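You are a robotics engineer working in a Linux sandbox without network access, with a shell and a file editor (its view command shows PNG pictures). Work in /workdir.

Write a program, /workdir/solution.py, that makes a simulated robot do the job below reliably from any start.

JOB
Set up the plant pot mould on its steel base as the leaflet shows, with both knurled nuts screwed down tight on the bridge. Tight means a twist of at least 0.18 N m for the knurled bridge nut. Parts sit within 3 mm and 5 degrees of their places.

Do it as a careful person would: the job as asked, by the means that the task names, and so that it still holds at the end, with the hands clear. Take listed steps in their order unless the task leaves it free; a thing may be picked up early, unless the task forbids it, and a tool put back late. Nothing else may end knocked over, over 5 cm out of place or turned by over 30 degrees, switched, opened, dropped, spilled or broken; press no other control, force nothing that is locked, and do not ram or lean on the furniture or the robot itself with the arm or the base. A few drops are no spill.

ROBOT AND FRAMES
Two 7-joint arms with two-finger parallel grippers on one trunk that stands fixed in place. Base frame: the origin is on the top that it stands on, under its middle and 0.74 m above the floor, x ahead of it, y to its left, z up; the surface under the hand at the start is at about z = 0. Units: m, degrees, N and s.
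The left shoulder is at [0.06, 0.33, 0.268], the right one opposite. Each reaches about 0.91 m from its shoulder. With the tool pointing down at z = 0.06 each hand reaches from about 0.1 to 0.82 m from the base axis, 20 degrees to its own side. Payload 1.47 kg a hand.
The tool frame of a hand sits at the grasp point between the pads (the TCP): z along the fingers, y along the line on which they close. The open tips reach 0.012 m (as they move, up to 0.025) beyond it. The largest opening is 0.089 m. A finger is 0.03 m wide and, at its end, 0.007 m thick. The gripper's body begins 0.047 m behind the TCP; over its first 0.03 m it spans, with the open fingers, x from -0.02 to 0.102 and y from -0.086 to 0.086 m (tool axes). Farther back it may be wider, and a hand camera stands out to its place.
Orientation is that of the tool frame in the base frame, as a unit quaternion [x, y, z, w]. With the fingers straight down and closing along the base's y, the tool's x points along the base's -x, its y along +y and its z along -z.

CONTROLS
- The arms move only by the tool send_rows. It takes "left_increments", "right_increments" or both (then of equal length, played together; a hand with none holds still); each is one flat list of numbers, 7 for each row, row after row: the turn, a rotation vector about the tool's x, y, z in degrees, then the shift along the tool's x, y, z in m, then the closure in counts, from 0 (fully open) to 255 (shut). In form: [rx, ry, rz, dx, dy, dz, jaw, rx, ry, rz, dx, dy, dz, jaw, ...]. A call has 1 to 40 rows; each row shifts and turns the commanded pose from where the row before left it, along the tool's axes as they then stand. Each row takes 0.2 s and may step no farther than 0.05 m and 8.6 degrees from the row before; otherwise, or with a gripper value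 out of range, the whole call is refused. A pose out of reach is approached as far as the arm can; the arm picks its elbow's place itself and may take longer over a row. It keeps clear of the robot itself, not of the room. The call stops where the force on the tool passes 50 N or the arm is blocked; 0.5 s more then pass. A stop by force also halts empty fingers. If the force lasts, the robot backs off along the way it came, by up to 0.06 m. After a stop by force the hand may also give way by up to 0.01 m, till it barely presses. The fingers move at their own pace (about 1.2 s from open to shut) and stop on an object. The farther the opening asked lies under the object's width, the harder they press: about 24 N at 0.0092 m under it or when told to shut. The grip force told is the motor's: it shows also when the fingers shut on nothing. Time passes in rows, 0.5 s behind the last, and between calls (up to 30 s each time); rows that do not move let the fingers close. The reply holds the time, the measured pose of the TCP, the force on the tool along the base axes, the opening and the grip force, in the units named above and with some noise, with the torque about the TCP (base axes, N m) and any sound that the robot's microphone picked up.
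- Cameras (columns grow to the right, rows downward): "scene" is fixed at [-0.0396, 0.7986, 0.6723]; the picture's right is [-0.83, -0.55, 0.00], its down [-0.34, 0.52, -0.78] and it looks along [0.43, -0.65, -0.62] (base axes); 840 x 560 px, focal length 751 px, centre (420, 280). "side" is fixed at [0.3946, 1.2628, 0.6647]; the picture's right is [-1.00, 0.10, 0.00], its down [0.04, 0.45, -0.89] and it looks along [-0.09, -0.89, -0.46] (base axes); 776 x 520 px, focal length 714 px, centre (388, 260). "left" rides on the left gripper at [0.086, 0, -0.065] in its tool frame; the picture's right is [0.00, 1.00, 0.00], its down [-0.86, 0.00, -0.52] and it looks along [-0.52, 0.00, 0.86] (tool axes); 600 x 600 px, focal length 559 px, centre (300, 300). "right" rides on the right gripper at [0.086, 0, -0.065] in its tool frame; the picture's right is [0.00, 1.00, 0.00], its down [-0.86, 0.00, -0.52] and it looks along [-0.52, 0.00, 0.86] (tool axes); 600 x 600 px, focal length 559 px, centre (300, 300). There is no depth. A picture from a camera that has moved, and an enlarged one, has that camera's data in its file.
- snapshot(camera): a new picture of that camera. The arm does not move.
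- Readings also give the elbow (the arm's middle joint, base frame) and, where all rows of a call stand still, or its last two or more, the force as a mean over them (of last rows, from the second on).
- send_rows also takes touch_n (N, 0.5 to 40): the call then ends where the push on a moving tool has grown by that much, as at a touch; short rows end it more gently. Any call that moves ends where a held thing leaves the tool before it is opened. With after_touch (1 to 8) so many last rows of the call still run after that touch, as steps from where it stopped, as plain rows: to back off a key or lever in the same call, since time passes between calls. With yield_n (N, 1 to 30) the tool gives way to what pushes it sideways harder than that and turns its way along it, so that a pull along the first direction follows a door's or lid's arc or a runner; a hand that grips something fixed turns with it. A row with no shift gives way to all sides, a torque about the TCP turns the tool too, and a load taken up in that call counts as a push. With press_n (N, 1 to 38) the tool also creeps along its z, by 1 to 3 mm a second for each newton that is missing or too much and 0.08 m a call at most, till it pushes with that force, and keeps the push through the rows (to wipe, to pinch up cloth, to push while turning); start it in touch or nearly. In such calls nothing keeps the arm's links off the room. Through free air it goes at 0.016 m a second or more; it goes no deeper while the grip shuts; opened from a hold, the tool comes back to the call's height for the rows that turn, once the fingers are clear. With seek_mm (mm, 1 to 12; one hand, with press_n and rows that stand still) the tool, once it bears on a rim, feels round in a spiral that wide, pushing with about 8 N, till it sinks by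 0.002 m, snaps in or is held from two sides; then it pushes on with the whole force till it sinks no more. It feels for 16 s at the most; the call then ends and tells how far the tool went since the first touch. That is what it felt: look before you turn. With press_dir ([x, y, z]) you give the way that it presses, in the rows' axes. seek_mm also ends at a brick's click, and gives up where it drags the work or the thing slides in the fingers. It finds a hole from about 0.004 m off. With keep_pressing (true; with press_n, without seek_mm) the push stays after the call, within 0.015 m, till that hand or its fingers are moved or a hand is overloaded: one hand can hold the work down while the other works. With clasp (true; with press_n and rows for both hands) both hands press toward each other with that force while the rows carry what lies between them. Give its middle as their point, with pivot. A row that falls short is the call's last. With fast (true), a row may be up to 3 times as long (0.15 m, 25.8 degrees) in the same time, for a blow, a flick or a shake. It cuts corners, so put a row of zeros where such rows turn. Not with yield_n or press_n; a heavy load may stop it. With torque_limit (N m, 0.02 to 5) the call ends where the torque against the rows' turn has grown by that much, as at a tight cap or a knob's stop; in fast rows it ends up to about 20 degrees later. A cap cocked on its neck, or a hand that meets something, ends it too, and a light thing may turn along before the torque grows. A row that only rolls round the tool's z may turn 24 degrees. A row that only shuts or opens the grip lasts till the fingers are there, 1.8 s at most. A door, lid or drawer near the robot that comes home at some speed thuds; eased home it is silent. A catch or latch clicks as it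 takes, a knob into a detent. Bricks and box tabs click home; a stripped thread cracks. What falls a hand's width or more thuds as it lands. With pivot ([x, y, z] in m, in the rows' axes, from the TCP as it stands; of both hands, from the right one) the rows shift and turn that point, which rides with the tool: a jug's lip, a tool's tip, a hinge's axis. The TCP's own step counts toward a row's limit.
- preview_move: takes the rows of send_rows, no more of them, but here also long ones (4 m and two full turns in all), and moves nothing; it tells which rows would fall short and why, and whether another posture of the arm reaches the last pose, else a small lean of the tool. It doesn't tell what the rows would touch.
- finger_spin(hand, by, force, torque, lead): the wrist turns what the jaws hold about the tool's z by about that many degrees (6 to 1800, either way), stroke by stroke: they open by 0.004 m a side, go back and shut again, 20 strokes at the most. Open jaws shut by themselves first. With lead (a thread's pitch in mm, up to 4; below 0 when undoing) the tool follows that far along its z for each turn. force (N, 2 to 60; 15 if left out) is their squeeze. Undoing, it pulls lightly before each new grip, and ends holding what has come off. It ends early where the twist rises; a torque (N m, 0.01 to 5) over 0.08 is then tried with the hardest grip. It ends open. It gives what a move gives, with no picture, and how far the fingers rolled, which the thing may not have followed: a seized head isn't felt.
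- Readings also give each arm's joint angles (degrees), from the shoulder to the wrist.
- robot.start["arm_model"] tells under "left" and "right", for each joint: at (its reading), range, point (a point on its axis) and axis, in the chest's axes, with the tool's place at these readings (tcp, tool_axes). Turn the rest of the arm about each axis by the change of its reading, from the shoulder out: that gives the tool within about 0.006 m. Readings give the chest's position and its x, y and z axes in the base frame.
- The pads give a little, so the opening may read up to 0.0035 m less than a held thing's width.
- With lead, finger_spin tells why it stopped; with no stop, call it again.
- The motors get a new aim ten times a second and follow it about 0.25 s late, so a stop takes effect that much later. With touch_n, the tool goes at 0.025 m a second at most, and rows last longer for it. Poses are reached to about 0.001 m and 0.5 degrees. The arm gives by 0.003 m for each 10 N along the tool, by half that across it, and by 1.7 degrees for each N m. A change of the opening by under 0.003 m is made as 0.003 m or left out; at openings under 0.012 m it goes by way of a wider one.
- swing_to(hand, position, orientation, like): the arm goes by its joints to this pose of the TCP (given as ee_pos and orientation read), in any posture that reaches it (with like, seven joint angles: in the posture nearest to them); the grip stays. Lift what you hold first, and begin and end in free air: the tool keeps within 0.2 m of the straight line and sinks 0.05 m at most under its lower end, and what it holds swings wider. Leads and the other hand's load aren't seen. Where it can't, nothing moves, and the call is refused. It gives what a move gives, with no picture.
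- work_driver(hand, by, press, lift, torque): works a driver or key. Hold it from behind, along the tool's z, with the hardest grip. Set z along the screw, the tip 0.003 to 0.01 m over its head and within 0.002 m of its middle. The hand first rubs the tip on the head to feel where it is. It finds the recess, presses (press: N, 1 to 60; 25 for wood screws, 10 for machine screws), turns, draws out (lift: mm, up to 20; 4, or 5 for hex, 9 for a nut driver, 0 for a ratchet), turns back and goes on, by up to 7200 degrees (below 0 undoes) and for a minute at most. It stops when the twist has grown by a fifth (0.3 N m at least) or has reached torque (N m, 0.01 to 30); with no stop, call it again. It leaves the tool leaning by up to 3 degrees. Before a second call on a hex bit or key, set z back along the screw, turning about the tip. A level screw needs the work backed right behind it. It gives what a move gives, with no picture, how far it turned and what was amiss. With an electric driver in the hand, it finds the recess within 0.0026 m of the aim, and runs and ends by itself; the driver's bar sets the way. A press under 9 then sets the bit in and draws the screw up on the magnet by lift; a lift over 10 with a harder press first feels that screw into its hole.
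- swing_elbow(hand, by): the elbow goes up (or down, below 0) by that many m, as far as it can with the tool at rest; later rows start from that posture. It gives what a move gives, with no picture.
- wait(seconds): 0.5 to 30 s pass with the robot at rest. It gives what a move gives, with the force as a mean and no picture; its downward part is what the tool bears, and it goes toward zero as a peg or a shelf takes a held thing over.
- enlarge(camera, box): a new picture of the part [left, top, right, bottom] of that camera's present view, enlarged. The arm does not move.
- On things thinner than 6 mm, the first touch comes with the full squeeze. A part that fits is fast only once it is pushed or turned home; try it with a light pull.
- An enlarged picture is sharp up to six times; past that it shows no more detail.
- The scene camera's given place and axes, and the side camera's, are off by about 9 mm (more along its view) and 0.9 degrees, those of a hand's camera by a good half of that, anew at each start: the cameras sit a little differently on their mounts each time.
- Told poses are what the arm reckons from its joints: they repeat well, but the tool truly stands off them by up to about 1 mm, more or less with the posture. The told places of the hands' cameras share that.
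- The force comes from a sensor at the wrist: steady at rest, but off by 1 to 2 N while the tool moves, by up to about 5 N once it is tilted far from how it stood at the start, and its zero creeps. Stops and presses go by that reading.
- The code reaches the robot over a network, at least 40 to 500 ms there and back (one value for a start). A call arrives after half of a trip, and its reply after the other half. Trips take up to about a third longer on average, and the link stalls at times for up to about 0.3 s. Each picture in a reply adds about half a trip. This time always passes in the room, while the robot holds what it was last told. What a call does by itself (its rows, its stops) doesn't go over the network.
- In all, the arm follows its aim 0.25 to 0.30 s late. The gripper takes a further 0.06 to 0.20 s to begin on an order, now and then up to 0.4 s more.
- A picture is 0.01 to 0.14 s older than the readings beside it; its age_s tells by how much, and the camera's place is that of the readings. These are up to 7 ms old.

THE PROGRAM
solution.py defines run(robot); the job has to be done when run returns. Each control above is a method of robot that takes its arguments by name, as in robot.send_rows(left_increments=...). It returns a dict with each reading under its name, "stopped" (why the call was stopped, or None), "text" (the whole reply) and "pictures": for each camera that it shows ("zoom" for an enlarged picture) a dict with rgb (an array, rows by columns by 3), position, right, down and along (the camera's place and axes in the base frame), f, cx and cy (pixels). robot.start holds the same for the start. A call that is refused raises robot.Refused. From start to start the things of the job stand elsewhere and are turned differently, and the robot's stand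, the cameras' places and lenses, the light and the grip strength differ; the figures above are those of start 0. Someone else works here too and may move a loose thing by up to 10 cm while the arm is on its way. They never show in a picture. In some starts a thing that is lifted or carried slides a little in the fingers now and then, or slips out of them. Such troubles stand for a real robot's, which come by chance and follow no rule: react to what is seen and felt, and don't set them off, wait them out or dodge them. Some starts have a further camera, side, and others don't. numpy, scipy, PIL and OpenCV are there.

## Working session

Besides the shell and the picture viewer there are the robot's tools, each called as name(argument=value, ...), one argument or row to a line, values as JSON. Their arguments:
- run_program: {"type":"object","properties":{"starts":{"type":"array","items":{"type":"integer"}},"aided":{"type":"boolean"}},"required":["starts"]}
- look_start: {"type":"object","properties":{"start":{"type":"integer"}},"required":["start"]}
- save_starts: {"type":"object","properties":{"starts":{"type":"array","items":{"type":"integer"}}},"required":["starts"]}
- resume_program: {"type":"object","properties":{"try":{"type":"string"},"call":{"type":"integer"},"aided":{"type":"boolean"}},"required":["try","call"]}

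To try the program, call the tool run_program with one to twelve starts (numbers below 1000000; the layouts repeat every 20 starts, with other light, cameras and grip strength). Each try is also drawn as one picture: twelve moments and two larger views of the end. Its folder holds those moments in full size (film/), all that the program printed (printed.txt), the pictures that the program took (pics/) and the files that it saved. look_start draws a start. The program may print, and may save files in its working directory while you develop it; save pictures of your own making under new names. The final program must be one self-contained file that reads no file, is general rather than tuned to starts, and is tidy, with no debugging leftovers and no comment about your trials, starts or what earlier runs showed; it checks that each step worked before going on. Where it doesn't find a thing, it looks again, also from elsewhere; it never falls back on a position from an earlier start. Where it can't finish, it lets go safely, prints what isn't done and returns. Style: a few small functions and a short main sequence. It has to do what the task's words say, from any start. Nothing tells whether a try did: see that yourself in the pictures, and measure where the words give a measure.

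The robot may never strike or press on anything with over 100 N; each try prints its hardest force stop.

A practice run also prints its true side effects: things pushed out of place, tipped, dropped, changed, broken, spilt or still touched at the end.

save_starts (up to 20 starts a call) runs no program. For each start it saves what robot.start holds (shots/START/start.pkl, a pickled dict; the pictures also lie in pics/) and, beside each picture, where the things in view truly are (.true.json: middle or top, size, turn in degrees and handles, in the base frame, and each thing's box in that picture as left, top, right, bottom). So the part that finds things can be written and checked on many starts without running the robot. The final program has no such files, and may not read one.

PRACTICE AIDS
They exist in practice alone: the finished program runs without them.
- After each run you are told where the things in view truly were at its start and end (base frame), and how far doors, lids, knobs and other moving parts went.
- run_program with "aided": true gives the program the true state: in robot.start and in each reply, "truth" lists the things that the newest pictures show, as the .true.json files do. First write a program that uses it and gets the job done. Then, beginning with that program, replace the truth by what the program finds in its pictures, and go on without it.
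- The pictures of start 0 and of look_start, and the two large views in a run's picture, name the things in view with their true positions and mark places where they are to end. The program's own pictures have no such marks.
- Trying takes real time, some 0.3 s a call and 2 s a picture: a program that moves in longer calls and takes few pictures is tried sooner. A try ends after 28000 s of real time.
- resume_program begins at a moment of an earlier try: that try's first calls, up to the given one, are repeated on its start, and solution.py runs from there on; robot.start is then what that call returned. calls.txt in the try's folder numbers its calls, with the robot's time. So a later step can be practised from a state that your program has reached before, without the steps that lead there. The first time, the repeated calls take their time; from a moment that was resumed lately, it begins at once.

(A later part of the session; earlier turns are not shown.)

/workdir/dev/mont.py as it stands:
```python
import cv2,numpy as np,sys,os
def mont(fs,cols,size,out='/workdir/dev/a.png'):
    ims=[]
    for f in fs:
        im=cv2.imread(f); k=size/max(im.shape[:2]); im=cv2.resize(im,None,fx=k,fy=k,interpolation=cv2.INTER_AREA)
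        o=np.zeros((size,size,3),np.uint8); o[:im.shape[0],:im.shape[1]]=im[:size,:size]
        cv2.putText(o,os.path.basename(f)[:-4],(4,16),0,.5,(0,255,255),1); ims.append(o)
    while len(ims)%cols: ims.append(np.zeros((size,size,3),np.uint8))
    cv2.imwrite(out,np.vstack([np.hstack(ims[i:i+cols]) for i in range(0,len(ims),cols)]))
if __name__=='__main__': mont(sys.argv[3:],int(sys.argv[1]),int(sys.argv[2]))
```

```bash
cd /workdir && cat src/d_task.py src/z_dev.py
```

```text
# ---------------------------------------------------------------- the parts

BOARD = 0.009           # the board's thickness
THREAD = 0.007          # how far a nut goes down its stud
ROUND = range(0, 360, 30)


def seat(x, z, yaws):
    """A place on the base, as all the poses that are the same to its part."""
    return [pose((x * MM, 0, z * MM)) @ spin(yaw) for yaw in yaws]


SEATS = {"half": [seat(0, 10, [0]), seat(0, 10, [180])], "collar": [seat(0, 44, (0, 180))],
         "core": [seat(0, 22, ROUND)], "bridge": [seat(0, 88, (0, 180))],
         "nut": [seat(75, 100, ROUND), seat(-75, 100, ROUND)]}

# The offsets from its seat (mm) at which a part's aim is checked on its way in.
WAY_IN = {"half": [(0, 4, 64), (0, 3, 8)], "collar": [(0, 0, 30)], "core": [(0, 0, 50), (0, 0, 14)],
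          "bridge": [(0, 30, 60), (0, 0, 27)], "nut": [(0, 0, 32), (0, 0, 14)]}


class Thing:
    """What a thing looks like and how it is held: the fingertips' place and gap (mm), and the hand's yaws."""

    def __init__(self, name, shape, colour, yaws, spot=(0, 0, 0), width=30, holds=(), levels=(BOARD, 0)):
        self.name, self.shape, self.colour, self.yaws = name, shape, colour, yaws
        self.width, self.pose = width * MM, None
        self.levels = list(levels) + [BOARD + seats[0][2, 3] for seats in SEATS.get(name, ())[:1]]
        self.grasps = [pose(np.array(spot) * MM) @ rise(tip_reach(self.width)) @ spin(yaw) @ DOWN for yaw in holds]
        self.opening = min(self.width + 14 * MM, WIDEST)
        body = shape.filling(8 * MM)
        self.body = body[::len(body) // 30 + 1]
        self.cloud = np.r_[shape.corners, shape.filling(15 * MM if len(body) > 5000 else 5 * MM)]


def the_parts():
    """The loose parts in the leaflet's order."""
    def half():
        return Thing("half", half_shape(), "pink", range(0, 360, 10), (0, 20, 36), 58, (90, 270))

    def nut():
        return Thing("nut", nut_shape(), "brass", range(1), (0, 0, 2.5), 28, ROUND, (BOARD, 0, BOARD + 0.1 + THREAD))
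    return [half(), half(),
            Thing("collar", collar_shape(), "blue", range(0, 180, 6), (0, 0, 3), 82, (0, 180)),
            Thing("core", core_shape(), "white", range(1), (0, 0, 48), 16, ROUND),
            Thing("bridge", bridge_shape(), "dark", range(0, 180, 4), (0, 0, 1), 24, (0, 180), (BOARD + 0.01, BOARD, 0)),
            nut(), nut()]


# ---------------------------------------------------------------- the work place

class Bench:
    """The two arms and where everything stands."""

    def __init__(self, robot):
        self.arms = [Arm(robot, "left"), Arm(robot, "right")]
        self.board = Thing("board", board_shape(), "any", range(1))
        self.base = Thing("base", base_shape(), "any", range(0, 180, 4), (0, 0, 11.5), 10, range(45, 360, 90), [BOARD])
        self.loose, self.seats = the_parts(), {name: list(seats) for name, seats in SEATS.items()}
        self.robot_body = np.vstack([circle(0, z, r, 32) * MM + (*foot, 0) for z in range(0, 350, 20) for foot, r in
                                     [(arm.shoulder[:2], 65 if z < 200 else 125) for arm in self.arms] + [((0, 0), 45)]])

    def others(self, thing):
        return [t for t in [self.base] + self.loose if t is not thing and t.pose is not None]

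    def obstacles(self, thing):
        return np.vstack([apply(t.pose, t.cloud) for t in self.others(thing) + [self.board]] + [self.robot_body])

    def handy(self, T, spare=0.0):
        """Whether T lies well on the board and within the reach of both hands."""
        return T[0, 3] > self.board.pose[0, 3] - 0.125 + spare and all(
            0.255 + spare < arm.radius(T) < 0.61 - spare for arm in self.arms)

    def free_spot(self, thing, T, suits):
        """The spot on the board nearest to T that suits and leaves the thing room; a handy one if there is any."""
        obstacles = self.obstacles(thing)
        spots = [pose(apply(self.board.pose, shift) - T[:3, 3]) @ upright(T) for shift in grid((0.12, 0.3), 0.01)]
        for spot in sorted(spots, key=lambda spot: distance(spot, T) + (not self.handy(spot, 0.01))):
            if thing.shape.gaps(apply(inv(spot), obstacles)).min() > 0.012 and suits(spot):
                return spot
        raise Trouble(f"there is no room for the {thing.name}")

    def park(self, arm, room_for=None):
        """Stand an arm aside: the left one turns outward unless the other has to come close to its foot."""
        outward = arm.side == "left" and (room_for is None or arm.radius(room_for) > 0.29)
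        T = arm.over(0.37, 35, 0.33) if outward else arm.over(0.45 if arm.side == "left" else 0.37, 0, 0.33)
        if distance(arm.aim, T) > 0.01:
            arm.lift()
            arm.swing(T)

    def go_above(self, arm, T, height=TRAVEL):
        self.park(self.arms[arm is self.arms[0]], T)
        arm.lift()
        arm.swing(at_height(T, height))

    def burden(self, arm, T, thing, rolls=(0,)):
        """How awkward it is to hold a thing at the tool pose T and roll it; infinite where it can't be done."""
        joints = arm.posture(T) if 0.21 < arm.radius(T) < 0.675 else None
        if joints is None or joints[6] + max(rolls) > 172 or arm.posture(at_height(T, TRAVEL)) is None:
            return np.inf
        around = apply(inv(T), self.obstacles(thing))
        around = around[norm(around[:, :2], axis=1) < 0.13]
        room = min(hand_shape(thing.opening).gaps(apply(spin(-roll), around)).min(initial=1) for roll in rolls)
        squeeze = np.inf if room < MM else 4 * max(0, 1 - room / 0.012)
        return ((arm.radius(T) - 0.42) / 0.2) ** 2 + (joints[6] / 140) ** 4 + squeeze

    def best_seat(self, arm, part, grasp):
        """The least awkward free seat for a part held like this: (burden, pose on the base)."""
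        rolls = (0, 45, 90) if part.name == "nut" else (0,)
        return min(((self.burden(arm, self.base.pose @ T @ grasp, part, rolls), T)
                    for seats in self.seats[part.name] for T in seats), key=lambda option: option[0])

    def nearest_seat(self, part):
        """The number of the free seat that a part lies nearest to, that seat, and the part's pose in it."""
        return min(((n, T, inv(self.base.pose @ T) @ part.pose) for n, seats in enumerate(self.seats[part.name])
                    for T in seats), key=lambda option: norm(option[2] - np.eye(4)))


# ---------------------------------------------------------------- finding things

CLEAR = 0.33            # a thing counts as seen where it suits a view this well
GLANCES = (0, 40, -40)  # turns of the hand for one look at the work place after another


def overview(bench, arm, turn):
    """Pictures of this arm's side of the work place."""
    for y in (0.42, 0.18) if arm.side == "left" else (-0.15, 0.06):
        bench.go_above(arm, pose((0.47, y, 0)) @ spin(180 + turn) @ DOWN, 0.33)
        if arm.closure and not arm.load:
            arm.set_gap(WIDEST)
        yield arm.look()


def find(bench, thing, views, middle, reach, guesses=()):
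    """Search the views for a thing within reach of a point and at the guessed poses; tells whether it is there."""
    others = bench.others(thing)
    found = [(rating, T, view) for view in views for rating, T in scan(view, thing, middle, reach)
             if rating > 0.4 and all(distance(T, other.pose) > 0.025 for other in others)]
    found = sorted(found, key=lambda f: -f[0])[:4]
    found += [(0.6, T, view) for T in guesses for view in views if view.shows(apply(T, thing.body)).all()]
    tried = [(*settle(view, thing, T, others), rating) for rating, T, view in found]
    quality, T, _ = max(tried, key=lambda t: t[0] * t[2], default=(0, None, 0))
    if quality > CLEAR:
        thing.pose = T
    return quality > CLEAR


def locate(bench, view, thing):
    """Bring a thing's pose up to date."""
    quality, T = settle(view, thing, thing.pose, bench.others(thing))
    if quality < CLEAR:
        raise Trouble(f"the {thing.name} isn't where it was")
    thing.pose = T


def calibrate(bench, arm):
    """Learn how a camera truly sits: seen from three sides, a part's mean place lies on the tool's axis."""
    part = the_parts()[0]
    if not any(find(bench, part, [view], np.array((0.33, view.tool[1, 3])), 0.24)
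               for turn in GLANCES for view in overview(bench, arm, turn)):
        raise Trouble(f"the {arm.side} camera sees no mould half")
    middle = arm.facing(part.pose, 0.25)
    seen, true, views = [], [], []
    for height, yaws in ((0.3, (-120, 0, 120)), (0.15, (120, 0, -120))):
        for yaw in yaws:
            bench.park(bench.arms[arm is bench.arms[0]], middle)
            arm.swing(at_height(middle @ spin(yaw), height))
            view = arm.look()
            if not find(bench, part, [view], middle[:2, 3], 0.05):
                raise Trouble("the half isn't where it was")
            for _ in range(2):
                part.pose = fit([view], part.shape, part.pose, [20, 20, 20, 1, 1, 5])[0]
            views.append(view)
            seen.append((inv(view.camera) @ part.pose)[:3, 3])
        centre = (*np.mean([view.tool[:2, 3] for view in views[-3:]], axis=0), BOARD)
        true += [apply(inv(view.frame), centre) for view in views[-3:]]
    seen_means, true_means = (np.reshape(points, (2, 3, 3)).mean(1) for points in (seen, true))
    axis = np.cross(*((far - near) / norm(far - near) for far, near in (seen_means, true_means)))
    mount = pose(true_means[1], np.degrees(axis)) @ pose(-seen_means[1])
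    places = np.array([apply(view.frame @ mount, point) for view, point in zip(views, seen)])
    if np.ptp(places[:, :2], axis=0).max() > 2.5 * MM:
        raise Trouble(f"the {arm.side} camera's pictures disagree")
    arm.mount, arm.calibrated = mount, True


def survey(bench):
    """Find the board, the base and all loose parts but a held one; looks again from elsewhere where need be."""
    rounds = ([view for arm in bench.arms for view in overview(bench, arm, turn)] for turn in GLANCES)
    views, board, base = next(rounds), bench.board, bench.base
    if board.pose is None:
        poses = [pose((0.35, 0.1, BOARD)) @ spin(a) for a in range(-6, 7, 2)]
        T = best_of(views, board, poses, grid((0.08, 0.2), 0.008), 0.008)[1]
        board.pose = fit(views, board.shape, T, [10, 10, 1, 0.1, 0.1, 2], reach=8 * MM)[0]
    for part in bench.loose:
        part.pose = None
    for thing in [base] + [part for part in bench.loose if all(part is not arm.load for arm in bench.arms)]:
        guesses = [base.pose @ seats[0] for seats in bench.seats[thing.name]] if thing is bench.loose[0] else []
        reach = np.array([0.19, 0.42])
        while not find(bench, thing, views, board.pose[:2, 3], reach, guesses):
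            more, reach = next(rounds, None), reach + 0.05
            if not more:
                raise Trouble(f"the {thing.name} can't be seen")
            views += more
    yaw = round(turn_of(upright(base.pose))[2])
    base.yaws = range(yaw - 40, yaw + 41, 4)      # its two ends must not be mixed up later on


# ---------------------------------------------------------------- handling the parts

def choose_grasp(bench, part):
    """The arm and grasp that suit both picking a part up and, if there is one such, seating it."""
    options = []
    for arm in bench.arms:
        seating = None
        for grasp in part.grasps:
            picking = bench.burden(arm, part.pose @ grasp, part)
            if picking < np.inf and part is not bench.base and (seating is None or len(part.yaws) > 1):
                seating = min(bench.best_seat(arm, part, grasp)[0], 100)
            options.append((picking + (seating or 0), arm, grasp))
    burden, arm, grasp = min(options, key=lambda option: option[0])
    if burden == np.inf:
        raise Trouble(f"no hand can get at the {part.name}")
    return arm, grasp


def reach_for(bench, part, arm, grasp):
    """Bring the open fingers round a part, looking at it on the way."""
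    bench.go_above(arm, part.pose @ grasp)
    arm.set_gap(part.opening)
    for height in (apply(part.pose, part.shape.corners)[:, 2].max() + 0.035, None):
        locate(bench, arm.look(), part)
        T = upright(part.pose) @ grasp
        if arm.lower(at_height(T, height) if height else T) > 2 * MM:
            raise Trouble(f"the hand met something on its way to the {part.name}")


def put_down(bench, arm):
    """Stand the held part on the board."""
    part, grasp = arm.load, arm.grasp
    spot = bench.free_spot(part, arm.pose @ inv(grasp), lambda T: bench.burden(arm, T @ grasp, part) < 4)
    bench.go_above(arm, spot @ grasp)
    arm.lower(spot @ rise(-6 * MM) @ grasp, touch=5)
    arm.release()
    part.pose = spot


def draw_base_near(bench):
    """Slide the empty base by its pin to where it stands flat on the board and both hands reach it."""
    base, obstacles = bench.base, bench.obstacles(bench.base)

    def open_way(T):
        steps = np.linspace(T[:3, 3], base.pose[:3, 3], 8)
        gaps = [base.shape.gaps(apply(inv(pose(p - T[:3, 3]) @ T), obstacles)).min() for p in steps]
        return min(gaps) > min(0.005, gaps[-1] - MM)
    goal = bench.free_spot(base, base.pose, open_way)
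    arm, grasp = choose_grasp(bench, base)
    reach_for(bench, base, arm, grasp)
    arm.set_gap(0)
    arm.move(pose((*(goal - base.pose)[:2, 3], 0)) @ arm.aim, step=0.005)
    arm.release()


def take_aim(bench, arm):
    """See how the held part lies in the fingers and where the base is."""
    view = arm.look()
    arm.grasp = in_hand(view, arm.load, arm.grasp, [bench.base])
    arm.load.pose = view.tool @ inv(arm.grasp)
    locate(bench, view, bench.base)


def thread_catches(arm):
    """Give the held nut a first turn under a light push; tells whether it then holds against a pull."""
    arm.move(arm.aim @ inv(arm.grasp) @ spin(-90) @ arm.grasp, press_n=4)
    start = arm.pose
    arm.move(rise(5 * MM) @ arm.aim, step=MM, touch_n=5)
    return distance(start, arm.pose) < 2 * MM


def insert(bench, arm, nudge):
    """One try at bringing the held part into a seat, aiming off by the nudge (mm); tells whether it went in."""
    part = arm.load
    burden, seat = bench.best_seat(arm, part, arm.grasp)
    if burden == np.inf:
        raise Trouble(f"the {part.name} has to be taken another way")

    def tool_at(offset):
        return bench.base.pose @ seat @ pose(np.array(offset) * MM) @ arm.grasp
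    bench.go_above(arm, tool_at((0, 0, 0)))
    for offset in WAY_IN[part.name]:
        take_aim(bench, arm)
        if arm.lower(tool_at(offset)):
            return False
    take_aim(bench, arm)
    arm.lower(tool_at((*nudge, offset[2] - 2)))
    arm.lower(tool_at((*nudge, -5)), step=0.002, touch=6)
    if part.name == "nut":
        return thread_catches(arm)
    return (arm.pose - tool_at((0, 0, 0)))[2, 3] < 2.5 * MM


def carry_over(bench, part):
    """Pick a part up and leave it in a seat; returns the arm."""
    arm, grasp = choose_grasp(bench, part)
    reach_for(bench, part, arm, grasp)
    arm.take(part, grasp)
    if not any(insert(bench, arm, nudge) for nudge in ((0, 0), (0, 0), (1.5, 0), (-1.5, 0), (0, 1.5), (0, -1.5))):
        raise Trouble(f"the {part.name} doesn't go in")
    arm.release()
    return arm


def screw_down(bench, nut):
    """Spin a started nut down till it is tight; returns the arm."""
    holds = [(arm, arm.facing(nut.pose @ nut.grasps[0])) for arm in bench.arms]
    arm, T = min(holds, key=lambda hold: bench.burden(*hold, nut, (0, 45, 90, 135)))
    reach_for(bench, nut, arm, inv(upright(nut.pose)) @ T)
    for _ in range(3):
        reply = arm.read(arm.robot.finger_spin(hand=arm.side, by=1200, force=15, torque=0.3, lead=1.25))
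        arm.aim = arm.pose
        if "rose to the torque" in reply["text"]:
            arm.release()
            nut.pose = at_height(nut.pose, nut.levels[-1])
            return arm
        if reply["stopped"]:
            break
    raise Trouble("the nut doesn't come tight")


def mount(bench, part):
    """Put a part in its place on the base, and see that it sits there."""
    if part.name != "nut" or distance(bench.nearest_seat(part)[2], np.eye(4)) > THREAD + 4 * MM:
        arm = carry_over(bench, part)
    if part.name == "nut":
        arm = screw_down(bench, part)
    view = arm.look()
    locate(bench, view, bench.base)
    locate(bench, view, part)
    number, seat, error = bench.nearest_seat(part)
    if distance(error, np.eye(4)) > 2.5 * MM or tilt_of(error) > 4:
        raise Trouble(f"the {part.name} doesn't sit right")
    bench.base.shape.cover(part.shape, seat)
    bench.base.cloud = np.r_[bench.base.cloud, apply(seat, part.cloud)]
    bench.loose.remove(part)
    del bench.seats[part.name][number]


def empty_hands(bench):
    for arm in bench.arms:
        if arm.load:
            put_down(bench, arm)


def get_ready(bench):
    """From any state: the cameras known, everything found, the hands empty and the base at a good place."""
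    for arm in bench.arms:
        if not arm.calibrated:
            calibrate(bench, arm)
    survey(bench)
    empty_hands(bench)
    if len(bench.seats["half"]) == 2 and not bench.handy(bench.base.pose):
        draw_base_near(bench)
        survey(bench)


def run(robot):
    bench = Bench(robot)
    for _ in range(12):
        try:
            get_ready(bench)
            while bench.loose:
                mount(bench, bench.loose[0])
            break
        except Trouble as why:
            print(f"Looking again: {why}.")
    try:
        empty_hands(bench)
        for arm in bench.arms:
            bench.park(arm)
    except Trouble as why:
        print(f"The hands aren't clear: {why}.")
    print("Not done: " + ", ".join(part.name for part in bench.loose) if bench.loose else "The mould is set up.")


# ---- dev logging
import pickle as _pk, time as _time, functools as _ft
np.set_printoptions(precision=2, suppress=True, linewidth=200)
_LOG = open("log.txt", "w")
_state = {"n": 0, "clock": 0, "t0": _time.time(), "calls": 0}
_print = print
def _log(*a):
    _print(f"[{_state['clock']:.0f}s {_time.time() - _state['t0']:.0f}r]", *a, file=_LOG, flush=True)
def print(*a):
    _log("## SAY", *a)
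    _print(f"[{_state['clock']:.0f}s]", *a)
_K = np.array([1000, 1000, 1000, 1, 1, 1])
def _f(T):
    u = upright(T)
    return f"{(T[:3, 3] * 1000).round(1)} yaw {turn_of(u)[2]:.1f} tilt {turn_of(T @ inv(u))[:2].round(2)}"
_vi = View.__init__
def _vinit(self, picture, arm):
    _vi(self, picture, arm); _state["n"] += 1; self.n = _state["n"]; self.rgb = picture["rgb"]; self.im = self.rgb[:, :, ::-1].copy(); self.k = 0
    _log(f"view {self.n} {arm.side} tool {_f(arm.pose @ DOWN)} gap {arm.gap * 1000:.1f}")
    _pk.dump(dict(picture={k: v for k, v in picture.items() if k != "rgb"}, png=cv2.imencode(".png", self.im)[1], tool=arm.pose, gap=arm.gap, side=arm.side, mount=arm.mount), open(f"v{self.n:03d}.pkl", "wb"))
    cv2.imwrite(f"v{self.n:03d}.jpg", self.im)
View.__init__ = _vinit
_FITS = []
def _mark(v, thing, T, others, **more):
    P, off, w, _ = v.matches(thing.shape, T, MM, others)
    col = [(0, 255, 0), (0, 255, 255), (255, 255, 0), (255, 0, 255)][v.k % 4]; v.k += 1
    for u, wi in zip(v.pixels(P), w):
        cv2.circle(v.im, tuple((u * 16).round().astype(int)), 20, col if wi > 0.2 else (0, 0, 255), -1, cv2.LINE_AA, 4)
    cv2.imwrite(f"v{v.n:03d}.jpg", v.im)
    _FITS.append(dict(view=v.n, name=thing.name, T=T, others=[(o.name, o.pose) for o in others], solids=len(thing.shape.solids), **more))
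    _pk.dump(_FITS, open("fits.pkl", "wb"))
_fit = fit
def fit(views, shape, expected, leeway, others=(), reach=2 * MM, pivot=np.eye(4)):
    T, share = _fit(views, shape, expected, leeway, others, reach, pivot)
    _log(f"      fit v{views[-1].n} {_f(T)} share {share:.2f} moved {twist_of(inv(expected) @ T) * _K}")
    return T, share
_settle = settle
def settle(view, thing, T, others):
    q, U = _settle(view, thing, T, others)
    _log(f"   settle v{view.n} {thing.name} q {q:.2f} {_f(U)} by {(twist_of(inv(T) @ U) * _K).round(1)}")
    if q > 0.25: _mark(view, thing, U, others, expected=T, q=q)
    return q, U
_find = find
def find(bench, thing, *a):
    r = _find(bench, thing, *a)
    _log("#  find", thing.name, _f(thing.pose) if r else "NOT FOUND")
    return r
_in_hand = in_hand
def in_hand(view, part, grasp, others):
    g = _in_hand(view, part, grasp, others)
    _log("#  hold", f"v{view.n}", part.name, (twist_of(g @ inv(_state.get("nominal", grasp))) * _K).round(1), "in tool", (twist_of(inv(g) @ _state.get("nominal", grasp)) * _K).round(1))
    _mark(view, part, view.tool @ inv(g), others, expected=view.tool @ inv(grasp), held=True)
    return g
_take = Arm.take
def _tk(self, part, grasp):
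    _state["nominal"] = grasp; _log("## take", part.name, self.side); _take(self, part, grasp)
Arm.take = _tk
_insert = insert
def insert(bench, arm, nudge):
    r = _insert(bench, arm, nudge)
    arm.load.pose = arm.pose @ inv(arm.grasp)
    _log("## in", arm.load.name, r, nudge, (twist_of(bench.nearest_seat(arm.load)[2]) * _K).round(1))
    if not r: _print("insert failed", arm.load.name, nudge)
    return r
_ns = Bench.nearest_seat
def _nsw(self, part):
    r = _ns(self, part)
    if distance(r[2], np.eye(4)) < 0.02: _log("#  seat error", part.name, (twist_of(r[2]) * _K).round(1))
    return r
Bench.nearest_seat = _nsw
_cal = calibrate
def calibrate(bench, arm):
    m = arm.mount; _cal(bench, arm); _log("## mount", arm.side, (twist_of(inv(m) @ arm.mount) * _K).round(2))
_read = Arm.read
def _rd(self, reply):
    _state["clock"] = reply["clock"]; s = self.side
    T = pose(reply[s + "_ee_pos"]); T[:3, :3] = Rotation.from_quat(reply[s + "_orientation"]).as_matrix()
    extra = [l for l in reply["text"].splitlines() if not l.startswith(("clock", "left_", "right_", "chest")) and "joints allow" not in l]
    _log(f"  {s} at {_f(T @ DOWN)} F {np.array(reply[s + '_contact_force'])} gap {reply[s + '_finger_gap'] * 1000:.1f} J7 {reply[s + '_joint angles'][6]:.0f} {str(extra)[:300] if extra else ''}")
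    return _read(self, reply)
Arm.read = _rd
```

```bash
cd /workdir && ls runs | tail -30 && grep -E "##|# " runs/015_start16/log.txt | cut -c1-200 | head -150
```

```text
003_start0
004_start0
005_start18
006_start18
007_start0
007_start1
007_start10
007_start11
007_start2
007_start3
007_start4
007_start5
007_start6
007_start7
007_start8
007_start9
008_start0
009_start0
010_start0
010_start3
011_start19
011_start3
012_start19
012_start3
013_start19
014_start19
015_start16
015_start18
015_start4
015_start9
[8s 13r] #  find half [247.7 291.9   9. ] yaw -70.5 tilt [-0.08  0.21]
[14s 21r] #  find half [267.2 294.2   9.1] yaw -69.8 tilt [-0.16 -0.26]
[19s 29r] #  find half [284.8 310.1   9.1] yaw 110.0 tilt [-0. -0.]
[23s 37r] #  find half [262.6 309.4   9.2] yaw -69.6 tilt [0.23 0.01]
[26s 44r] #  find half [262.3 307.5   9.4] yaw -69.7 tilt [0.13 0.3 ]
[31s 51r] #  find half [253.1 298.1   9.1] yaw -70.0 tilt [-0.2   0.66]
[36s 60r] #  find half [266.  295.7   9.2] yaw -69.9 tilt [-0.01  0.01]
[36s 60r] ## SAY Looking again: the left camera's pictures disagree.
[44s 71r] #  find half [246.6 291.5   8.6] yaw -70.0 tilt [-0.    0.02]
[49s 81r] #  find half [267.2 294.2   9.1] yaw -69.8 tilt [-0.18 -0.3 ]
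[54s 89r] #  find half [251.2 297.9   9.1] yaw -70.5 tilt [-0.2   0.65]
[59s 96r] #  find half [262.6 309.3   9.1] yaw -69.6 tilt [0.24 0.02]
[62s 102r] #  find half [262.1 307.4   9.4] yaw -69.7 tilt [0.04 0.25]
[66s 110r] #  find half [253.3 298.1   9.2] yaw -70.3 tilt [-0.12  0.51]
[72s 117r] #  find half [266.2 295.4   9.3] yaw -69.8 tilt [-0.06 -0.38]
[72s 117r] ## mount left [-2.88 -3.39 -0.63  0.76 -0.21 -0.12]
[80s 130r] #  find half [295.7 -71.1   8.8] yaw 75.0 tilt [0.06 0.17]
[87s 140r] #  find half [297.7 -86.1   9. ] yaw 74.5 tilt [-0.23 -0.39]
[92s 148r] #  find half [287.  -77.7   0.2] yaw 74.5 tilt [0.15 0.13]
[97s 155r] #  find half [302.5 -73.8   8.8] yaw 74.3 tilt [0.5  0.17]
[100s 160r] #  find half [300.7 -73.    0.6] yaw 74.5 tilt [ 0.01 -0.47]
[105s 168r] #  find half [288.2 -78.1   0.5] yaw 74.6 tilt [ 0.17 -0.1 ]
[110s 176r] #  find half [299.2 -85.4   0.1] yaw 74.6 tilt [-0.07 -0.08]
[110s 176r] ## mount right [ 4.81  0.89 -6.87  0.22  0.37  0.23]
[131s 226r] #  find base [265.2 173.6   8.8] yaw 165.0 tilt [-0.01  0.35]
[131s 229r] #  find half [296.5 -77.6   9.1] yaw 74.5 tilt [0.02 0.1 ]
[131s 231r] #  find half [259.2 300.2   8.9] yaw -70.0 tilt [0.11 0.57]
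[131s 232r] #  find collar [356.1 426.4   8.9] yaw 140.4 tilt [-0.29 -0.03]
[131s 233r] #  find core [ 388.7 -214.9    9.1] yaw 0.0 tilt [-0.15  0.17]
[131s 240r] #  find bridge [427.5 116.5  19. ] yaw 90.3 tilt [ 0.05 -0.17]
[131s 240r] #  find nut [ 328.3 -180.2    9. ] yaw 0.0 tilt [0.   0.02]
[131s 240r] #  find nut [474.1 -38.4   9. ] yaw 0.0 tilt [-0.02  0.03]
[178s 292r] ## take half right
[187s 313r] #  hold v28 half [0.1 0.6 0.1 0.1 0.  0. ] in tool [0.5 0.1 0.1 0.  0.1 0. ]
[195s 327r] #  hold v29 half [0.1 0.7 0.1 0.1 0.  0.1] in tool [0.6 0.1 0.1 0.  0.1 0.1]
[200s 336r] #  hold v30 half [0.1 0.7 0.1 0.1 0.  0.1] in tool [0.5 0.1 0.2 0.  0.1 0.1]
[203s 342r] #  seat error half [-0.2 -0.1 -1.2  0.  -0.1 -0.2]
[203s 342r] ## in half True (0, 0) [-0.2 -0.1 -1.2  0.  -0.1 -0.2]
[207s 348r] #  seat error half [-0.2 -0.3 -0.8 -0.   0.  -0.2]
[229s 370r] ## take half left
[237s 388r] #  hold v34 half [ 0.3 -0.9  0.1 -2.8 -0.1 -0. ] in tool [-1.8 -0.2 -0.8  0.1  2.8 -0. ]
[245s 403r] #  hold v35 half [ 0.4 -0.9  0.1 -2.8 -0.1 -0.1] in tool [-1.9 -0.3 -0.9  0.1  2.8 -0.1]
[249s 416r] #  hold v36 half [ 0.4 -0.9  0.1 -2.7 -0.1 -0.1] in tool [-1.9 -0.3 -0.9  0.1  2.7 -0.1]
[252s 426r] #  seat error half [0.  0.9 3.  0.3 0.2 0.1]
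[252s 426r] ## in half False (0, 0) [0.  0.9 3.  0.3 0.2 0.1]
[257s 440r] #  hold v37 half [ 0.4 -0.9  0.1 -2.8 -0.1 -0.1] in tool [-1.9 -0.3 -0.9  0.1  2.8 -0.1]
[265s 460r] #  hold v38 half [ 0.4 -0.9  0.1 -2.8 -0.2 -0.1] in tool [-1.9 -0.3 -0.9  0.2  2.8 -0.1]
[270s 471r] #  hold v39 half [ 0.4 -0.8  0.1 -2.7 -0.2 -0.1] in tool [-1.9 -0.3 -0.9  0.2  2.7 -0.1]
[272s 479r] #  seat error half [0.2 0.8 2.9 0.3 0.2 0. ]
[272s 479r] ## in half False (0, 0) [0.2 0.8 2.9 0.3 0.2 0. ]
[277s 489r] #  hold v40 half [ 0.4 -1.   0.1 -2.9 -0.1 -0.1] in tool [-1.9 -0.3 -0.9  0.1  2.9 -0.1]
[284s 502r] #  hold v41 half [ 0.4 -0.9  0.1 -2.8 -0.1 -0.1] in tool [-1.9 -0.3 -0.9  0.1  2.8 -0.1]
[289s 513r] #  hold v42 half [ 0.5 -1.   0.1 -2.9 -0.1 -0.1] in tool [-1.9 -0.4 -0.9  0.1  2.9 -0.1]
[292s 519r] #  seat error half [ 0.4  0.7  3.3  0.1  0.5 -0.3]
[292s 519r] ## in half False (1.5, 0) [ 0.4  0.7  3.3  0.1  0.5 -0.3]
[296s 528r] #  hold v43 half [ 0.4 -1.1  0.1 -2.9 -0.1 -0.1] in tool [-1.9 -0.3 -0.9  0.1  2.9 -0.1]
[304s 541r] #  hold v44 half [ 0.4 -1.   0.1 -2.9 -0.1 -0.1] in tool [-1.9 -0.3 -0.9  0.1  2.9 -0.1]
[309s 550r] #  hold v45 half [ 0.4 -0.9  0.1 -2.8 -0.1 -0.1] in tool [-1.9 -0.3 -0.9  0.1  2.8 -0.1]
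[312s 557r] #  seat error half [-0.4  1.   4.8  0.2 -0.   0.1]
[312s 557r] ## in half False (-1.5, 0) [-0.4  1.   4.8  0.2 -0.   0.1]
[316s 565r] #  hold v46 half [ 0.4 -1.   0.1 -2.9 -0.1 -0.1] in tool [-1.9 -0.3 -0.9  0.1  2.9 -0.1]
[324s 580r] #  hold v47 half [ 0.4 -1.   0.1 -2.9 -0.1 -0.1] in tool [-1.9 -0.3 -0.9  0.1  2.9 -0.1]
[329s 590r] #  hold v48 half [ 0.4 -0.9  0.1 -2.9 -0.1 -0.1] in tool [-1.9 -0.3 -0.9  0.1  2.9 -0.1]
[332s 597r] #  seat error half [ 0.6  1.4  1.5 -0.1  0.2 -0. ]
[332s 597r] ## in half True (0, 1.5) [ 0.6  1.4  1.5 -0.1  0.2 -0. ]
[336s 603r] #  seat error half [ 0.6  0.7 -0.5  0.  -0.   0. ]
[358s 630r] ## take collar left
[367s 644r] #  hold v52 collar [ 0.2  0.4 -0.4 -0.1 -0.3 -0.1] in tool [ 0.1 -0.4 -0.4 -0.1  0.3 -0.1]
[376s 659r] #  hold v53 collar [ 0.4  0.4 -0.6 -0.2 -0.5 -0.1] in tool [ 0.2 -0.4 -0.6 -0.2  0.5 -0.1]
[382s 670r] #  seat error collar [-0.6 -0.  -0.1 -0.2  0.3 -0. ]
[382s 670r] ## in collar True (0, 0) [-0.6 -0.  -0.1 -0.2  0.3 -0. ]
[386s 676r] #  seat error collar [-0.1 -0.3 -1.1 -0.1  0.5 -0.2]
[407s 700r] ## take core right
[416s 715r] #  hold v57 core [-0.   0.2  0.1  0.2  0.  -0. ] in tool [ 0.  -0.   0.1 -0.1 -0.1 -0. ]
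[423s 726r] #  hold v58 core [-0.1  0.3  0.6  0.1  0.3  0. ] in tool [-0.4 -0.   0.6 -0.2  0.2  0. ]
[427s 733r] #  hold v59 core [-0.4  0.2  0.6  0.1  0.5  0. ] in tool [-0.2 -0.   0.6 -0.3  0.4  0. ]
[431s 740r] #  seat error core [ 0.   0.2 -1.5 -0.3 -0.1  0.2]
[431s 740r] ## in core True (0, 0) [ 0.   0.2 -1.5 -0.3 -0.1  0.2]
[436s 747r] #  seat error core [ 0.9  0.7  0.2 -0.3 -0.   0.2]
[458s 772r] ## take bridge left
[466s 789r] #  hold v63 bridge [ 0.2  0.4  0.1  0.   0.1 -0.1] in tool [ 0.2 -0.4  0.1  0.  -0.1 -0.1]
[472s 799r] #  hold v64 bridge [ 0.2  0.5  0.2  0.   0.2 -0.2] in tool [ 0.2 -0.5  0.2  0.  -0.2 -0.2]
[477s 806r] #  hold v65 bridge [ 0.1  0.5  0.2  0.   0.2 -0.2] in tool [ 0.2 -0.5  0.2  0.  -0.2 -0.2]
[482s 815r] #  seat error bridge [-1.   0.4  0.2 -0.1  0.   0. ]
[482s 815r] ## in bridge True (0, 0) [-1.   0.4  0.2 -0.1  0.   0. ]
[486s 820r] #  seat error bridge [-0.2  0.8 -0.3 -0.1  0.4  0. ]
[508s 839r] ## take nut right
[516s 849r] #  hold v69 nut [ 0.   0.1 -0.1  0.  -0.  -0. ] in tool [-0.1  0.1 -0.1 -0.  -0.  -0. ]
[523s 857r] #  hold v70 nut [ 0.   0.1 -0.1  0.  -0.   0. ] in tool [-0.1  0.1 -0.1 -0.  -0.   0. ]
[526s 861r] #  hold v71 nut [-0.   0.1 -0.1  0.  -0.   0. ] in tool [-0.   0.1 -0.1 -0.  -0.   0. ]
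[534s 874r] #  seat error nut [-1.  -0.2  6.5  0.   0.1 -0.1]
[534s 874r] ## in nut True (0, 0) [-1.  -0.2  6.5  0.   0.1 -0.1]
[691s 1128r] #  seat error nut [ 0.6  0.4  0.2  0.4  0.  -0.8]
[714s 1163r] ## take nut right
[715s 1167r] ## SAY Looking again: the nut has to be taken another way.
[737s 1231r] #  find base [265.3 173.4   9.1] yaw 165.0 tilt [-0.22  0.32]
[791s 1298r] ## take nut left
[792s 1300r] ## SAY Looking again: the nut has to be taken another way.
[814s 1342r] #  find base [265.  173.3   9.1] yaw 165.0 tilt [-0.09  0.26]
[867s 1403r] ## SAY Looking again: the hand met something on its way to the nut.
[888s 1441r] #  find base [265.2 173.8   9.1] yaw 165.0 tilt [-0.07  0.27]
[888s 1441r] #  find nut [431.7 135.2   9. ] yaw 0.0 tilt [0.   0.02]
[924s 1478r] ## SAY Looking again: the hand met something on its way to the nut.
[944s 1522r] #  find base [265.  173.8   9.2] yaw 165.1 tilt [-0.06  0.27]
[944s 1522r] #  find nut [431.6 135.2   9. ] yaw 0.0 tilt [-0.    0.03]
[980s 1562r] ## SAY Looking again: the hand met something on its way to the nut.
[1001s 1604r] #  find base [265.3 173.5   9.1] yaw 165.1 tilt [-0.05  0.26]
[1001s 1605r] #  find nut [432.  135.1   9. ] yaw 0.0 tilt [-0.    0.03]
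[1037s 1642r] ## SAY Looking again: the hand met something on its way to the nut.
[1056s 1675r] #  find base [264.9 173.6   9.1] yaw 165.0 tilt [-0.03  0.26]
[1056s 1675r] #  find nut [431.7 135.1   9. ] yaw 0.0 tilt [-0.    0.02]
[1089s 1702r] ## take nut left
[1091s 1704r] ## SAY Looking again: the nut has to be taken another way.
[1109s 1741r] #  find base [265.2 173.7   9.1] yaw 165.0 tilt [-0.05  0.25]
[1160s 1791r] ## SAY Looking again: the hand met something on its way to the nut.
[1179s 1826r] #  find base [265.4 173.5   9.1] yaw 165.0 tilt [-0.05  0.22]
[1179s 1827r] #  find nut [433.  135.1   9. ] yaw -0.0 tilt [-0.02  0.03]
[1212s 1860r] ## take nut left
[1213s 1863r] ## SAY Looking again: the nut has to be taken another way.
[1232s 1907r] #  find base [265.2 173.7   9.2] yaw 165.0 tilt [-0.04  0.26]
[1282s 1968r] ## SAY Looking again: the hand met something on its way to the nut.
[1303s 2002r] #  find base [265.2 173.8   9.1] yaw 165.0 tilt [-0.06  0.25]
[1303s 2003r] #  find nut [433.8 135.    9. ] yaw -0.0 tilt [-0.01  0.  ]
[1338s 2036r] ## take nut left
[1339s 2039r] ## SAY Looking again: the nut has to be taken another way.
[1361s 2070r] ## SAY Not done: nut
```

View /workdir/start0/pics/000_scene.png

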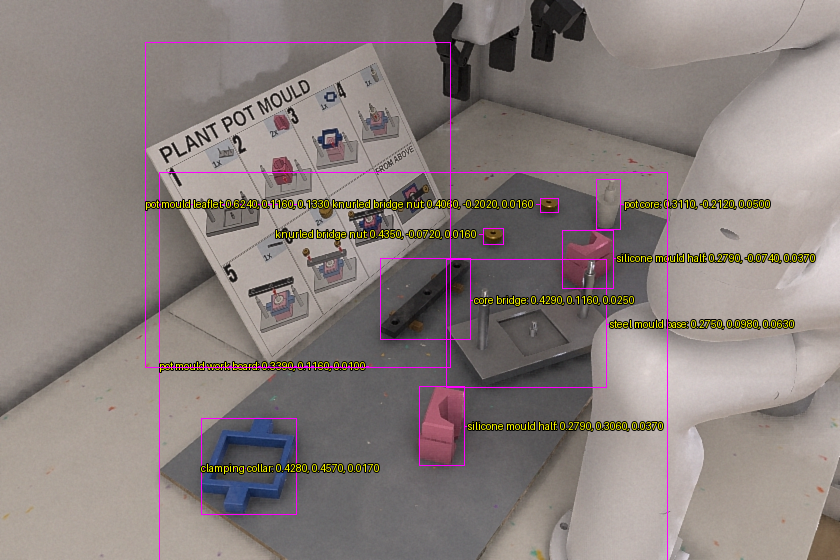

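```bash
cd /workdir && grep -n -B6 -A4 "isn't in the fingers" runs/015_start9/log.txt | cut -c1-330; echo; grep -n -i -E "left the|leaves|slip|thud" runs/*/log.txt | cut -c1-330 | head -20
```

```text
473-[312s 504r]   left at [280.8 306.   66.1] yaw 19.7 tilt [-0.04  0.23] F [-0.1  0.   0. ] gap 72.0 J7 -152 
474-[312s 504r] ## take half left
475-[314s 508r]   left at [280.6 306.3  65.9] yaw 19.7 tilt [-0.04  0.23] F [-0.4  0.1  0.1] gap 58.0 J7 -152 
476-[316s 510r]   left at [280.6 306.1 154.2] yaw 19.8 tilt [ 0.04 -0.23] F [-0.1  0.1  0.1] gap 25.6 J7 -152 ['stopped in row 5 (left hand): the held thing left the tool; the commanded pose is now the measured one']
477-[317s 512r]   left at [280.7 306.1 154.1] yaw 19.8 tilt [ 0.04 -0.23] F [ 0.2  0.2 -0.2] gap 40.0 J7 -152 
478-[319s 514r]   left at [280.5 305.9 194.6] yaw 19.8 tilt [ 0.04 -0.23] F [ 0.   0.1 -0.1] gap 40.0 J7 -152 
479:[319s 514r] ## SAY Looking again: the half isn't in the fingers.
480-[321s 516r]   left at [280.4 305.7 269.9] yaw 19.8 tilt [ 0.04 -0.23] F [-0.3  0.  -0.2] gap 40.0 J7 -152 
481-[325s 521r]   left at [470.5 420.  329.4] yaw -179.9 tilt [-0.11  0.23] F [-0.1  0.1 -0.2] gap 40.0 J7 -12 
482-[327s 522r]   left at [470.3 419.8 329.4] yaw 180.0 tilt [-0.11  0.23] F [ 0.   0.  -0.3] gap 88.6 J7 -12 
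483-[328s 524r]   left at [470.3 419.8 329.4] yaw 180.0 tilt [-0.11  0.23] F [-0.2  0.1 -0.3] gap 88.6 J7 -12 
--
807-[598s 896r]   left at [469.6 180.4 329.8] yaw -179.9 tilt [0.11 0.11] F [-0.1  0.3 -0.8] gap 24.1 J7 20 
808-[600s 897r]   left at [469.7 180.7 329.6] yaw -179.9 tilt [0.11 0.11] F [ 0.1  0.1 -0.9] gap 24.1 J7 20 
809-[600s 898r] view 63 left tool [469.7 180.7 329.6] yaw -179.9 tilt [0.11 0.11] gap 24.1
810-[602s 901r]   left at [366.5 539.3 330.8] yaw -145.0 tilt [-0.37 -0.36] F [ 0.   0.3 -0.1] gap 0.0 J7 0 ['heard: thud', 'stopped (left hand): the held thing left the tool; the commanded pose is now the measured one']
811-[604s 902r]   left at [366.4 539.4 330.9] yaw -145.1 tilt [-0.37 -0.36] F [ 0.   0.3 -0.1] gap 14.0 J7 0 
812-[606s 903r]   left at [366.6 539.5 370.3] yaw -145.1 tilt [-0.33 -0.47] F [-0.2  0.2 -0.3] gap 14.0 J7 1 
813:[606s 903r] ## SAY Looking again: the bridge isn't in the fingers.
814-[608s 904r]   left at [469.5 421.  330.8] yaw 180.0 tilt [0. 0.] F [ 0.   0.  -0.3] gap 14.0 J7 -13 
815-[611s 906r]   left at [470.  419.6 329.6] yaw 180.0 tilt [0. 0.] F [ 0.2  0.2 -0.2] gap 88.9 J7 -12 
816-[612s 906r]   left at [469.9 419.9 329.9] yaw 180.0 tilt [0. 0.] F [ 0.1  0.4 -0.2] gap 88.9 J7 -12 
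817-[612s 907r] view 64 left tool [469.9 419.9 329.9] yaw 180.0 tilt [0. 0.] gap 88.9

runs/012_start3/log.txt:183:[142s 118r]   right at [278.4 -75.1 196.4] yaw 164.9 tilt [0.13 0.1 ] F [-0.2  0.2  0.2] gap 19.8 J7 49 ['stopped in row 8 (right hand): the held thing left the tool; the commanded pose is now the measured one']
runs/012_start3/log.txt:190:[147s 123r] ## Not done: the half has slipped out of the fingers
runs/015_start9/log.txt:476:[316s 510r]   left at [280.6 306.1 154.2] yaw 19.8 tilt [ 0.04 -0.23] F [-0.1  0.1  0.1] gap 25.6 J7 -152 ['stopped in row 5 (left hand): the held thing left the tool; the commanded pose is now the measured one']
runs/015_start9/log.txt:810:[602s 901r]   left at [366.5 539.3 330.8] yaw -145.0 tilt [-0.37 -0.36] F [ 0.   0.3 -0.1] gap 0.0 J7 0 ['heard: thud', 'stopped (left hand): the held thing left the tool; the commanded pose is now the measured one']
```

```bash
cd /workdir && grep -n -A45 "## take bridge" runs/015_start9/log.txt | cut -c1-250; python3 dev/mont.py 2 600 runs/015_start9/v058.jpg runs/015_start9/v059.jpg runs/015_start9/v060.jpg runs/015_start9/v061.jpg
```

```text
759:[558s 841r] ## take bridge left
760-[560s 843r]   left at [429.3 116.   44.3] yaw 90.2 tilt [ 0.   -0.32] F [ 0.  -0.1  0.3] gap 24.1 J7 -58 
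761-[563s 848r]   left at [428.8 116.5 270.2] yaw 90.2 tilt [ 0.   -0.16] F [ 0.2  0.2 -1.2] gap 24.1 J7 -60 
762-[567s 853r]   left at [224.3 125.9 269.9] yaw -158.8 tilt [ 0.06 -0.34] F [ 0.2  0.  -0.7] gap 24.1 J7 71 
763-[568s 854r]   left at [224.2 126.  269.7] yaw -158.8 tilt [-0.21 -0.74] F [ 0.1  0.3 -1. ] gap 24.1 J7 71 
764-[568s 855r] view 58 left tool [224.2 126.  269.7] yaw -158.8 tilt [-0.21 -0.74] gap 24.1
765-[568s 855r]       fit v58 [224.7 126.1 244.2] yaw -158.9 tilt [-0.22 -0.68] share 0.73 moved [-0.22 -0.13 -0.02 -0.01 -0.06 -0.08]
766-[568s 855r]       fit v58 [224.7 126.1 244.3] yaw -158.9 tilt [-0.28 -0.54] share 0.90 moved [-0.29 -0.13  0.08 -0.01 -0.21 -0.07]
767-[568s 855r] #  hold v58 bridge [ 0.3  0.1 -0.1  0.   0.2  0.1] in tool [ 0.4 -0.1 -0.1  0.  -0.2  0.1]
768-[568s 855r]       fit v58 [225.4 125.7   9. ] yaw 21.0 tilt [ 0. -0.] share 0.25 moved [ 0.02  0.18 -0.04 -0.   -0.   -0.18]
769-[568s 856r]       fit v58 [226.3 126.1   9. ] yaw 20.7 tilt [-0.01  0.01] share 0.50 moved [-0.27 -0.31  0.01 -0.    0.01 -0.43]
770-[568s 856r]    settle v58 base q 0.50 [226.3 126.1   9. ] yaw 20.7 tilt [-0.01  0.01] by [ 1.1  0.3  0.2  0.3  0.5 -0.4]
771-[574s 862r]   left at [236.6  98.2 182.5] yaw -159.3 tilt [ 0.17 -0.32] F [ 0.1  0.2 -0.9] gap 24.1 J7 71 
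772-[575s 863r]   left at [236.7  98.2 182.4] yaw -159.3 tilt [ 0.04 -0.23] F [-0.1  0.2 -0.9] gap 24.1 J7 71 
773-[575s 864r] view 59 left tool [236.7  98.2 182.4] yaw -159.3 tilt [ 0.04 -0.23] gap 24.1
774-[575s 864r]       fit v59 [237.1  98.5 157. ] yaw -159.4 tilt [-0.01 -0.06] share 0.90 moved [-0.05 -0.03  0.01 -0.    0.04 -0.05]
775-[575s 864r]       fit v59 [237.1  98.5 157.1] yaw -159.4 tilt [ 0.01 -0.12] share 0.90 moved [-0.09 -0.03  0.03  0.    0.1  -0.05]
776-[575s 864r] #  hold v59 bridge [ 0.3  0.2 -0.1  0.   0.2  0.1] in tool [ 0.4 -0.2 -0.1  0.  -0.2  0.1]
777-[575s 864r]       fit v59 [226.6 126.    8.8] yaw 20.7 tilt [-0.01  0.  ] share 0.27 moved [ 0.21 -0.18 -0.15 -0.01  0.    0.  ]
778-[575s 864r]       fit v59 [223.9 128.9   9. ] yaw 18.0 tilt [ 0.01 -0.23] share 0.37 moved [ 0.47 -0.37 -0.04 -0.06 -0.22  0.27]
779-[575s 864r]    settle v59 base q 0.37 [223.9 128.9   9. ] yaw 18.0 tilt [ 0.01 -0.23] by [-1.3  3.5 -0.1 -0.1 -0.2 -2.7]
780-[579s 869r]   left at [222.8 128.7 149.7] yaw -161.9 tilt [-0.08 -0.24] F [ 0.2  0.  -0.9] gap 24.1 J7 68 
781-[580s 870r]   left at [222.8 128.8 149.4] yaw -161.9 tilt [-0.08 -0.24] F [ 0.2  0.1 -0.9] gap 24.1 J7 68 
782-[580s 871r] view 60 left tool [222.8 128.8 149.4] yaw -161.9 tilt [-0.08 -0.24] gap 24.1
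783-[580s 871r]       fit v60 [223.2 129.1 124. ] yaw -162.0 tilt [-0.11 -0.11] share 0.93 moved [ 0.   -0.03  0.   -0.    0.03  0.09]
784-[580s 871r]       fit v60 [223.2 129.1 124. ] yaw -162.0 tilt [-0.09 -0.17] share 0.93 moved [-0.01 -0.03 -0.01 -0.    0.09  0.09]
785-[580s 871r] #  hold v60 bridge [ 0.3  0.2 -0.1  0.   0.1  0. ] in tool [ 0.4 -0.2 -0.1  0.  -0.1  0. ]
786-[580s 872r]       fit v60 [223.9 128.9   9. ] yaw 18.0 tilt [0. 0.] share 0.14 moved [ 0.03 -0.02 -0.01  0.    0.   -0.  ]
787-[580s 872r]       fit v60 [225.4 125.9   9. ] yaw 20.5 tilt [ 0.03 -0.09] share 0.67 moved [-0.45  0.16  0.04 -0.   -0.09 -0.54]
788-[580s 872r]    settle v60 base q 0.67 [225.4 125.9   9. ] yaw 20.5 tilt [ 0.03 -0.09] by [ 0.5 -3.3  0.1  0.1  0.1  2.5]
789-[582s 874r]   left at [225.4 125.7 147.7] yaw -159.5 tilt [-0.07 -0.25] F [-0.2  0.2 -0.8] gap 24.1 J7 70 
790-[585s 878r]   left at [224.7 125.5 137.7] yaw -159.4 tilt [ 0.17 -0.32] F [-1.1  0.1 -1.2] gap 24.1 J7 71 ["stopped in row 8 (left hand): the force on the tool changed by as much as was asked; the commanded pose now lies on the row's line, as far
791-[585s 878r] #  seat error bridge [ 0.2 -0.1 15.3 -0.1  0.1  0.1]
792-[585s 878r] ## in bridge False (0, 0) [ 0.2 -0.1 15.3 -0.1  0.1  0.1]
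793-[587s 882r]   left at [225.5 126.  270.5] yaw -159.4 tilt [ 0.04 -0.23] F [ 0.   0.6 -0.7] gap 24.1 J7 70 
794-[588s 883r]   left at [225.2 125.9 270.5] yaw -159.5 tilt [ 0.04 -0.23] F [ 0.   0.2 -1. ] gap 24.1 J7 70 
795-[589s 884r]   left at [225.2 125.9 270.3] yaw -159.5 tilt [ 0.04 -0.23] F [ 0.   0.2 -1. ] gap 24.1 J7 70 
796-[589s 885r] view 61 left tool [225.2 125.9 270.3] yaw -159.5 tilt [ 0.04 -0.23] gap 24.1
797-[589s 885r]       fit v61 [225.5 126.2 245. ] yaw -159.5 tilt [ 0.01 -0.12] share 0.90 moved [0.05 0.04 0.02 0.   0.03 0.03]
798-[589s 885r]       fit v61 [225.5 126.2 245. ] yaw -159.5 tilt [ 0.03 -0.17] share 0.90 moved [0.05 0.04 0.02 0.   0.08 0.02]
799-[589s 885r] #  hold v61 bridge [ 0.3  0.1 -0.1  0.   0.1  0. ] in tool [ 0.3 -0.1 -0.1  0.  -0.1  0. ]
800-[589s 885r]       fit v61 [225.5 125.6   9.1] yaw 20.6 tilt [0. 0.] share 0.20 moved [ 0.   -0.34  0.05  0.    0.    0.14]
801-[589s 885r]       fit v61 [229.6 127.1   9. ] yaw 20.8 tilt [ 0.01 -0.01] share 0.20 moved [ 0.19  0.07 -0.01  0.   -0.01  0.28]
802-[589s 885r]    settle v61 base q 0.20 [225.5 125.6   9.1] yaw 20.6 tilt [0. 0.] by [ 0.  -0.3  0.   0.   0.1  0.1]
803-[589s 885r] ## SAY Looking again: the base isn't where it was.
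804-[594s 890r]   left at [469.7 419.6 330.2] yaw -179.9 tilt [0.11 0.11] F [-0.2 -0.1 -0.9] gap 24.1 J7 -12 
```

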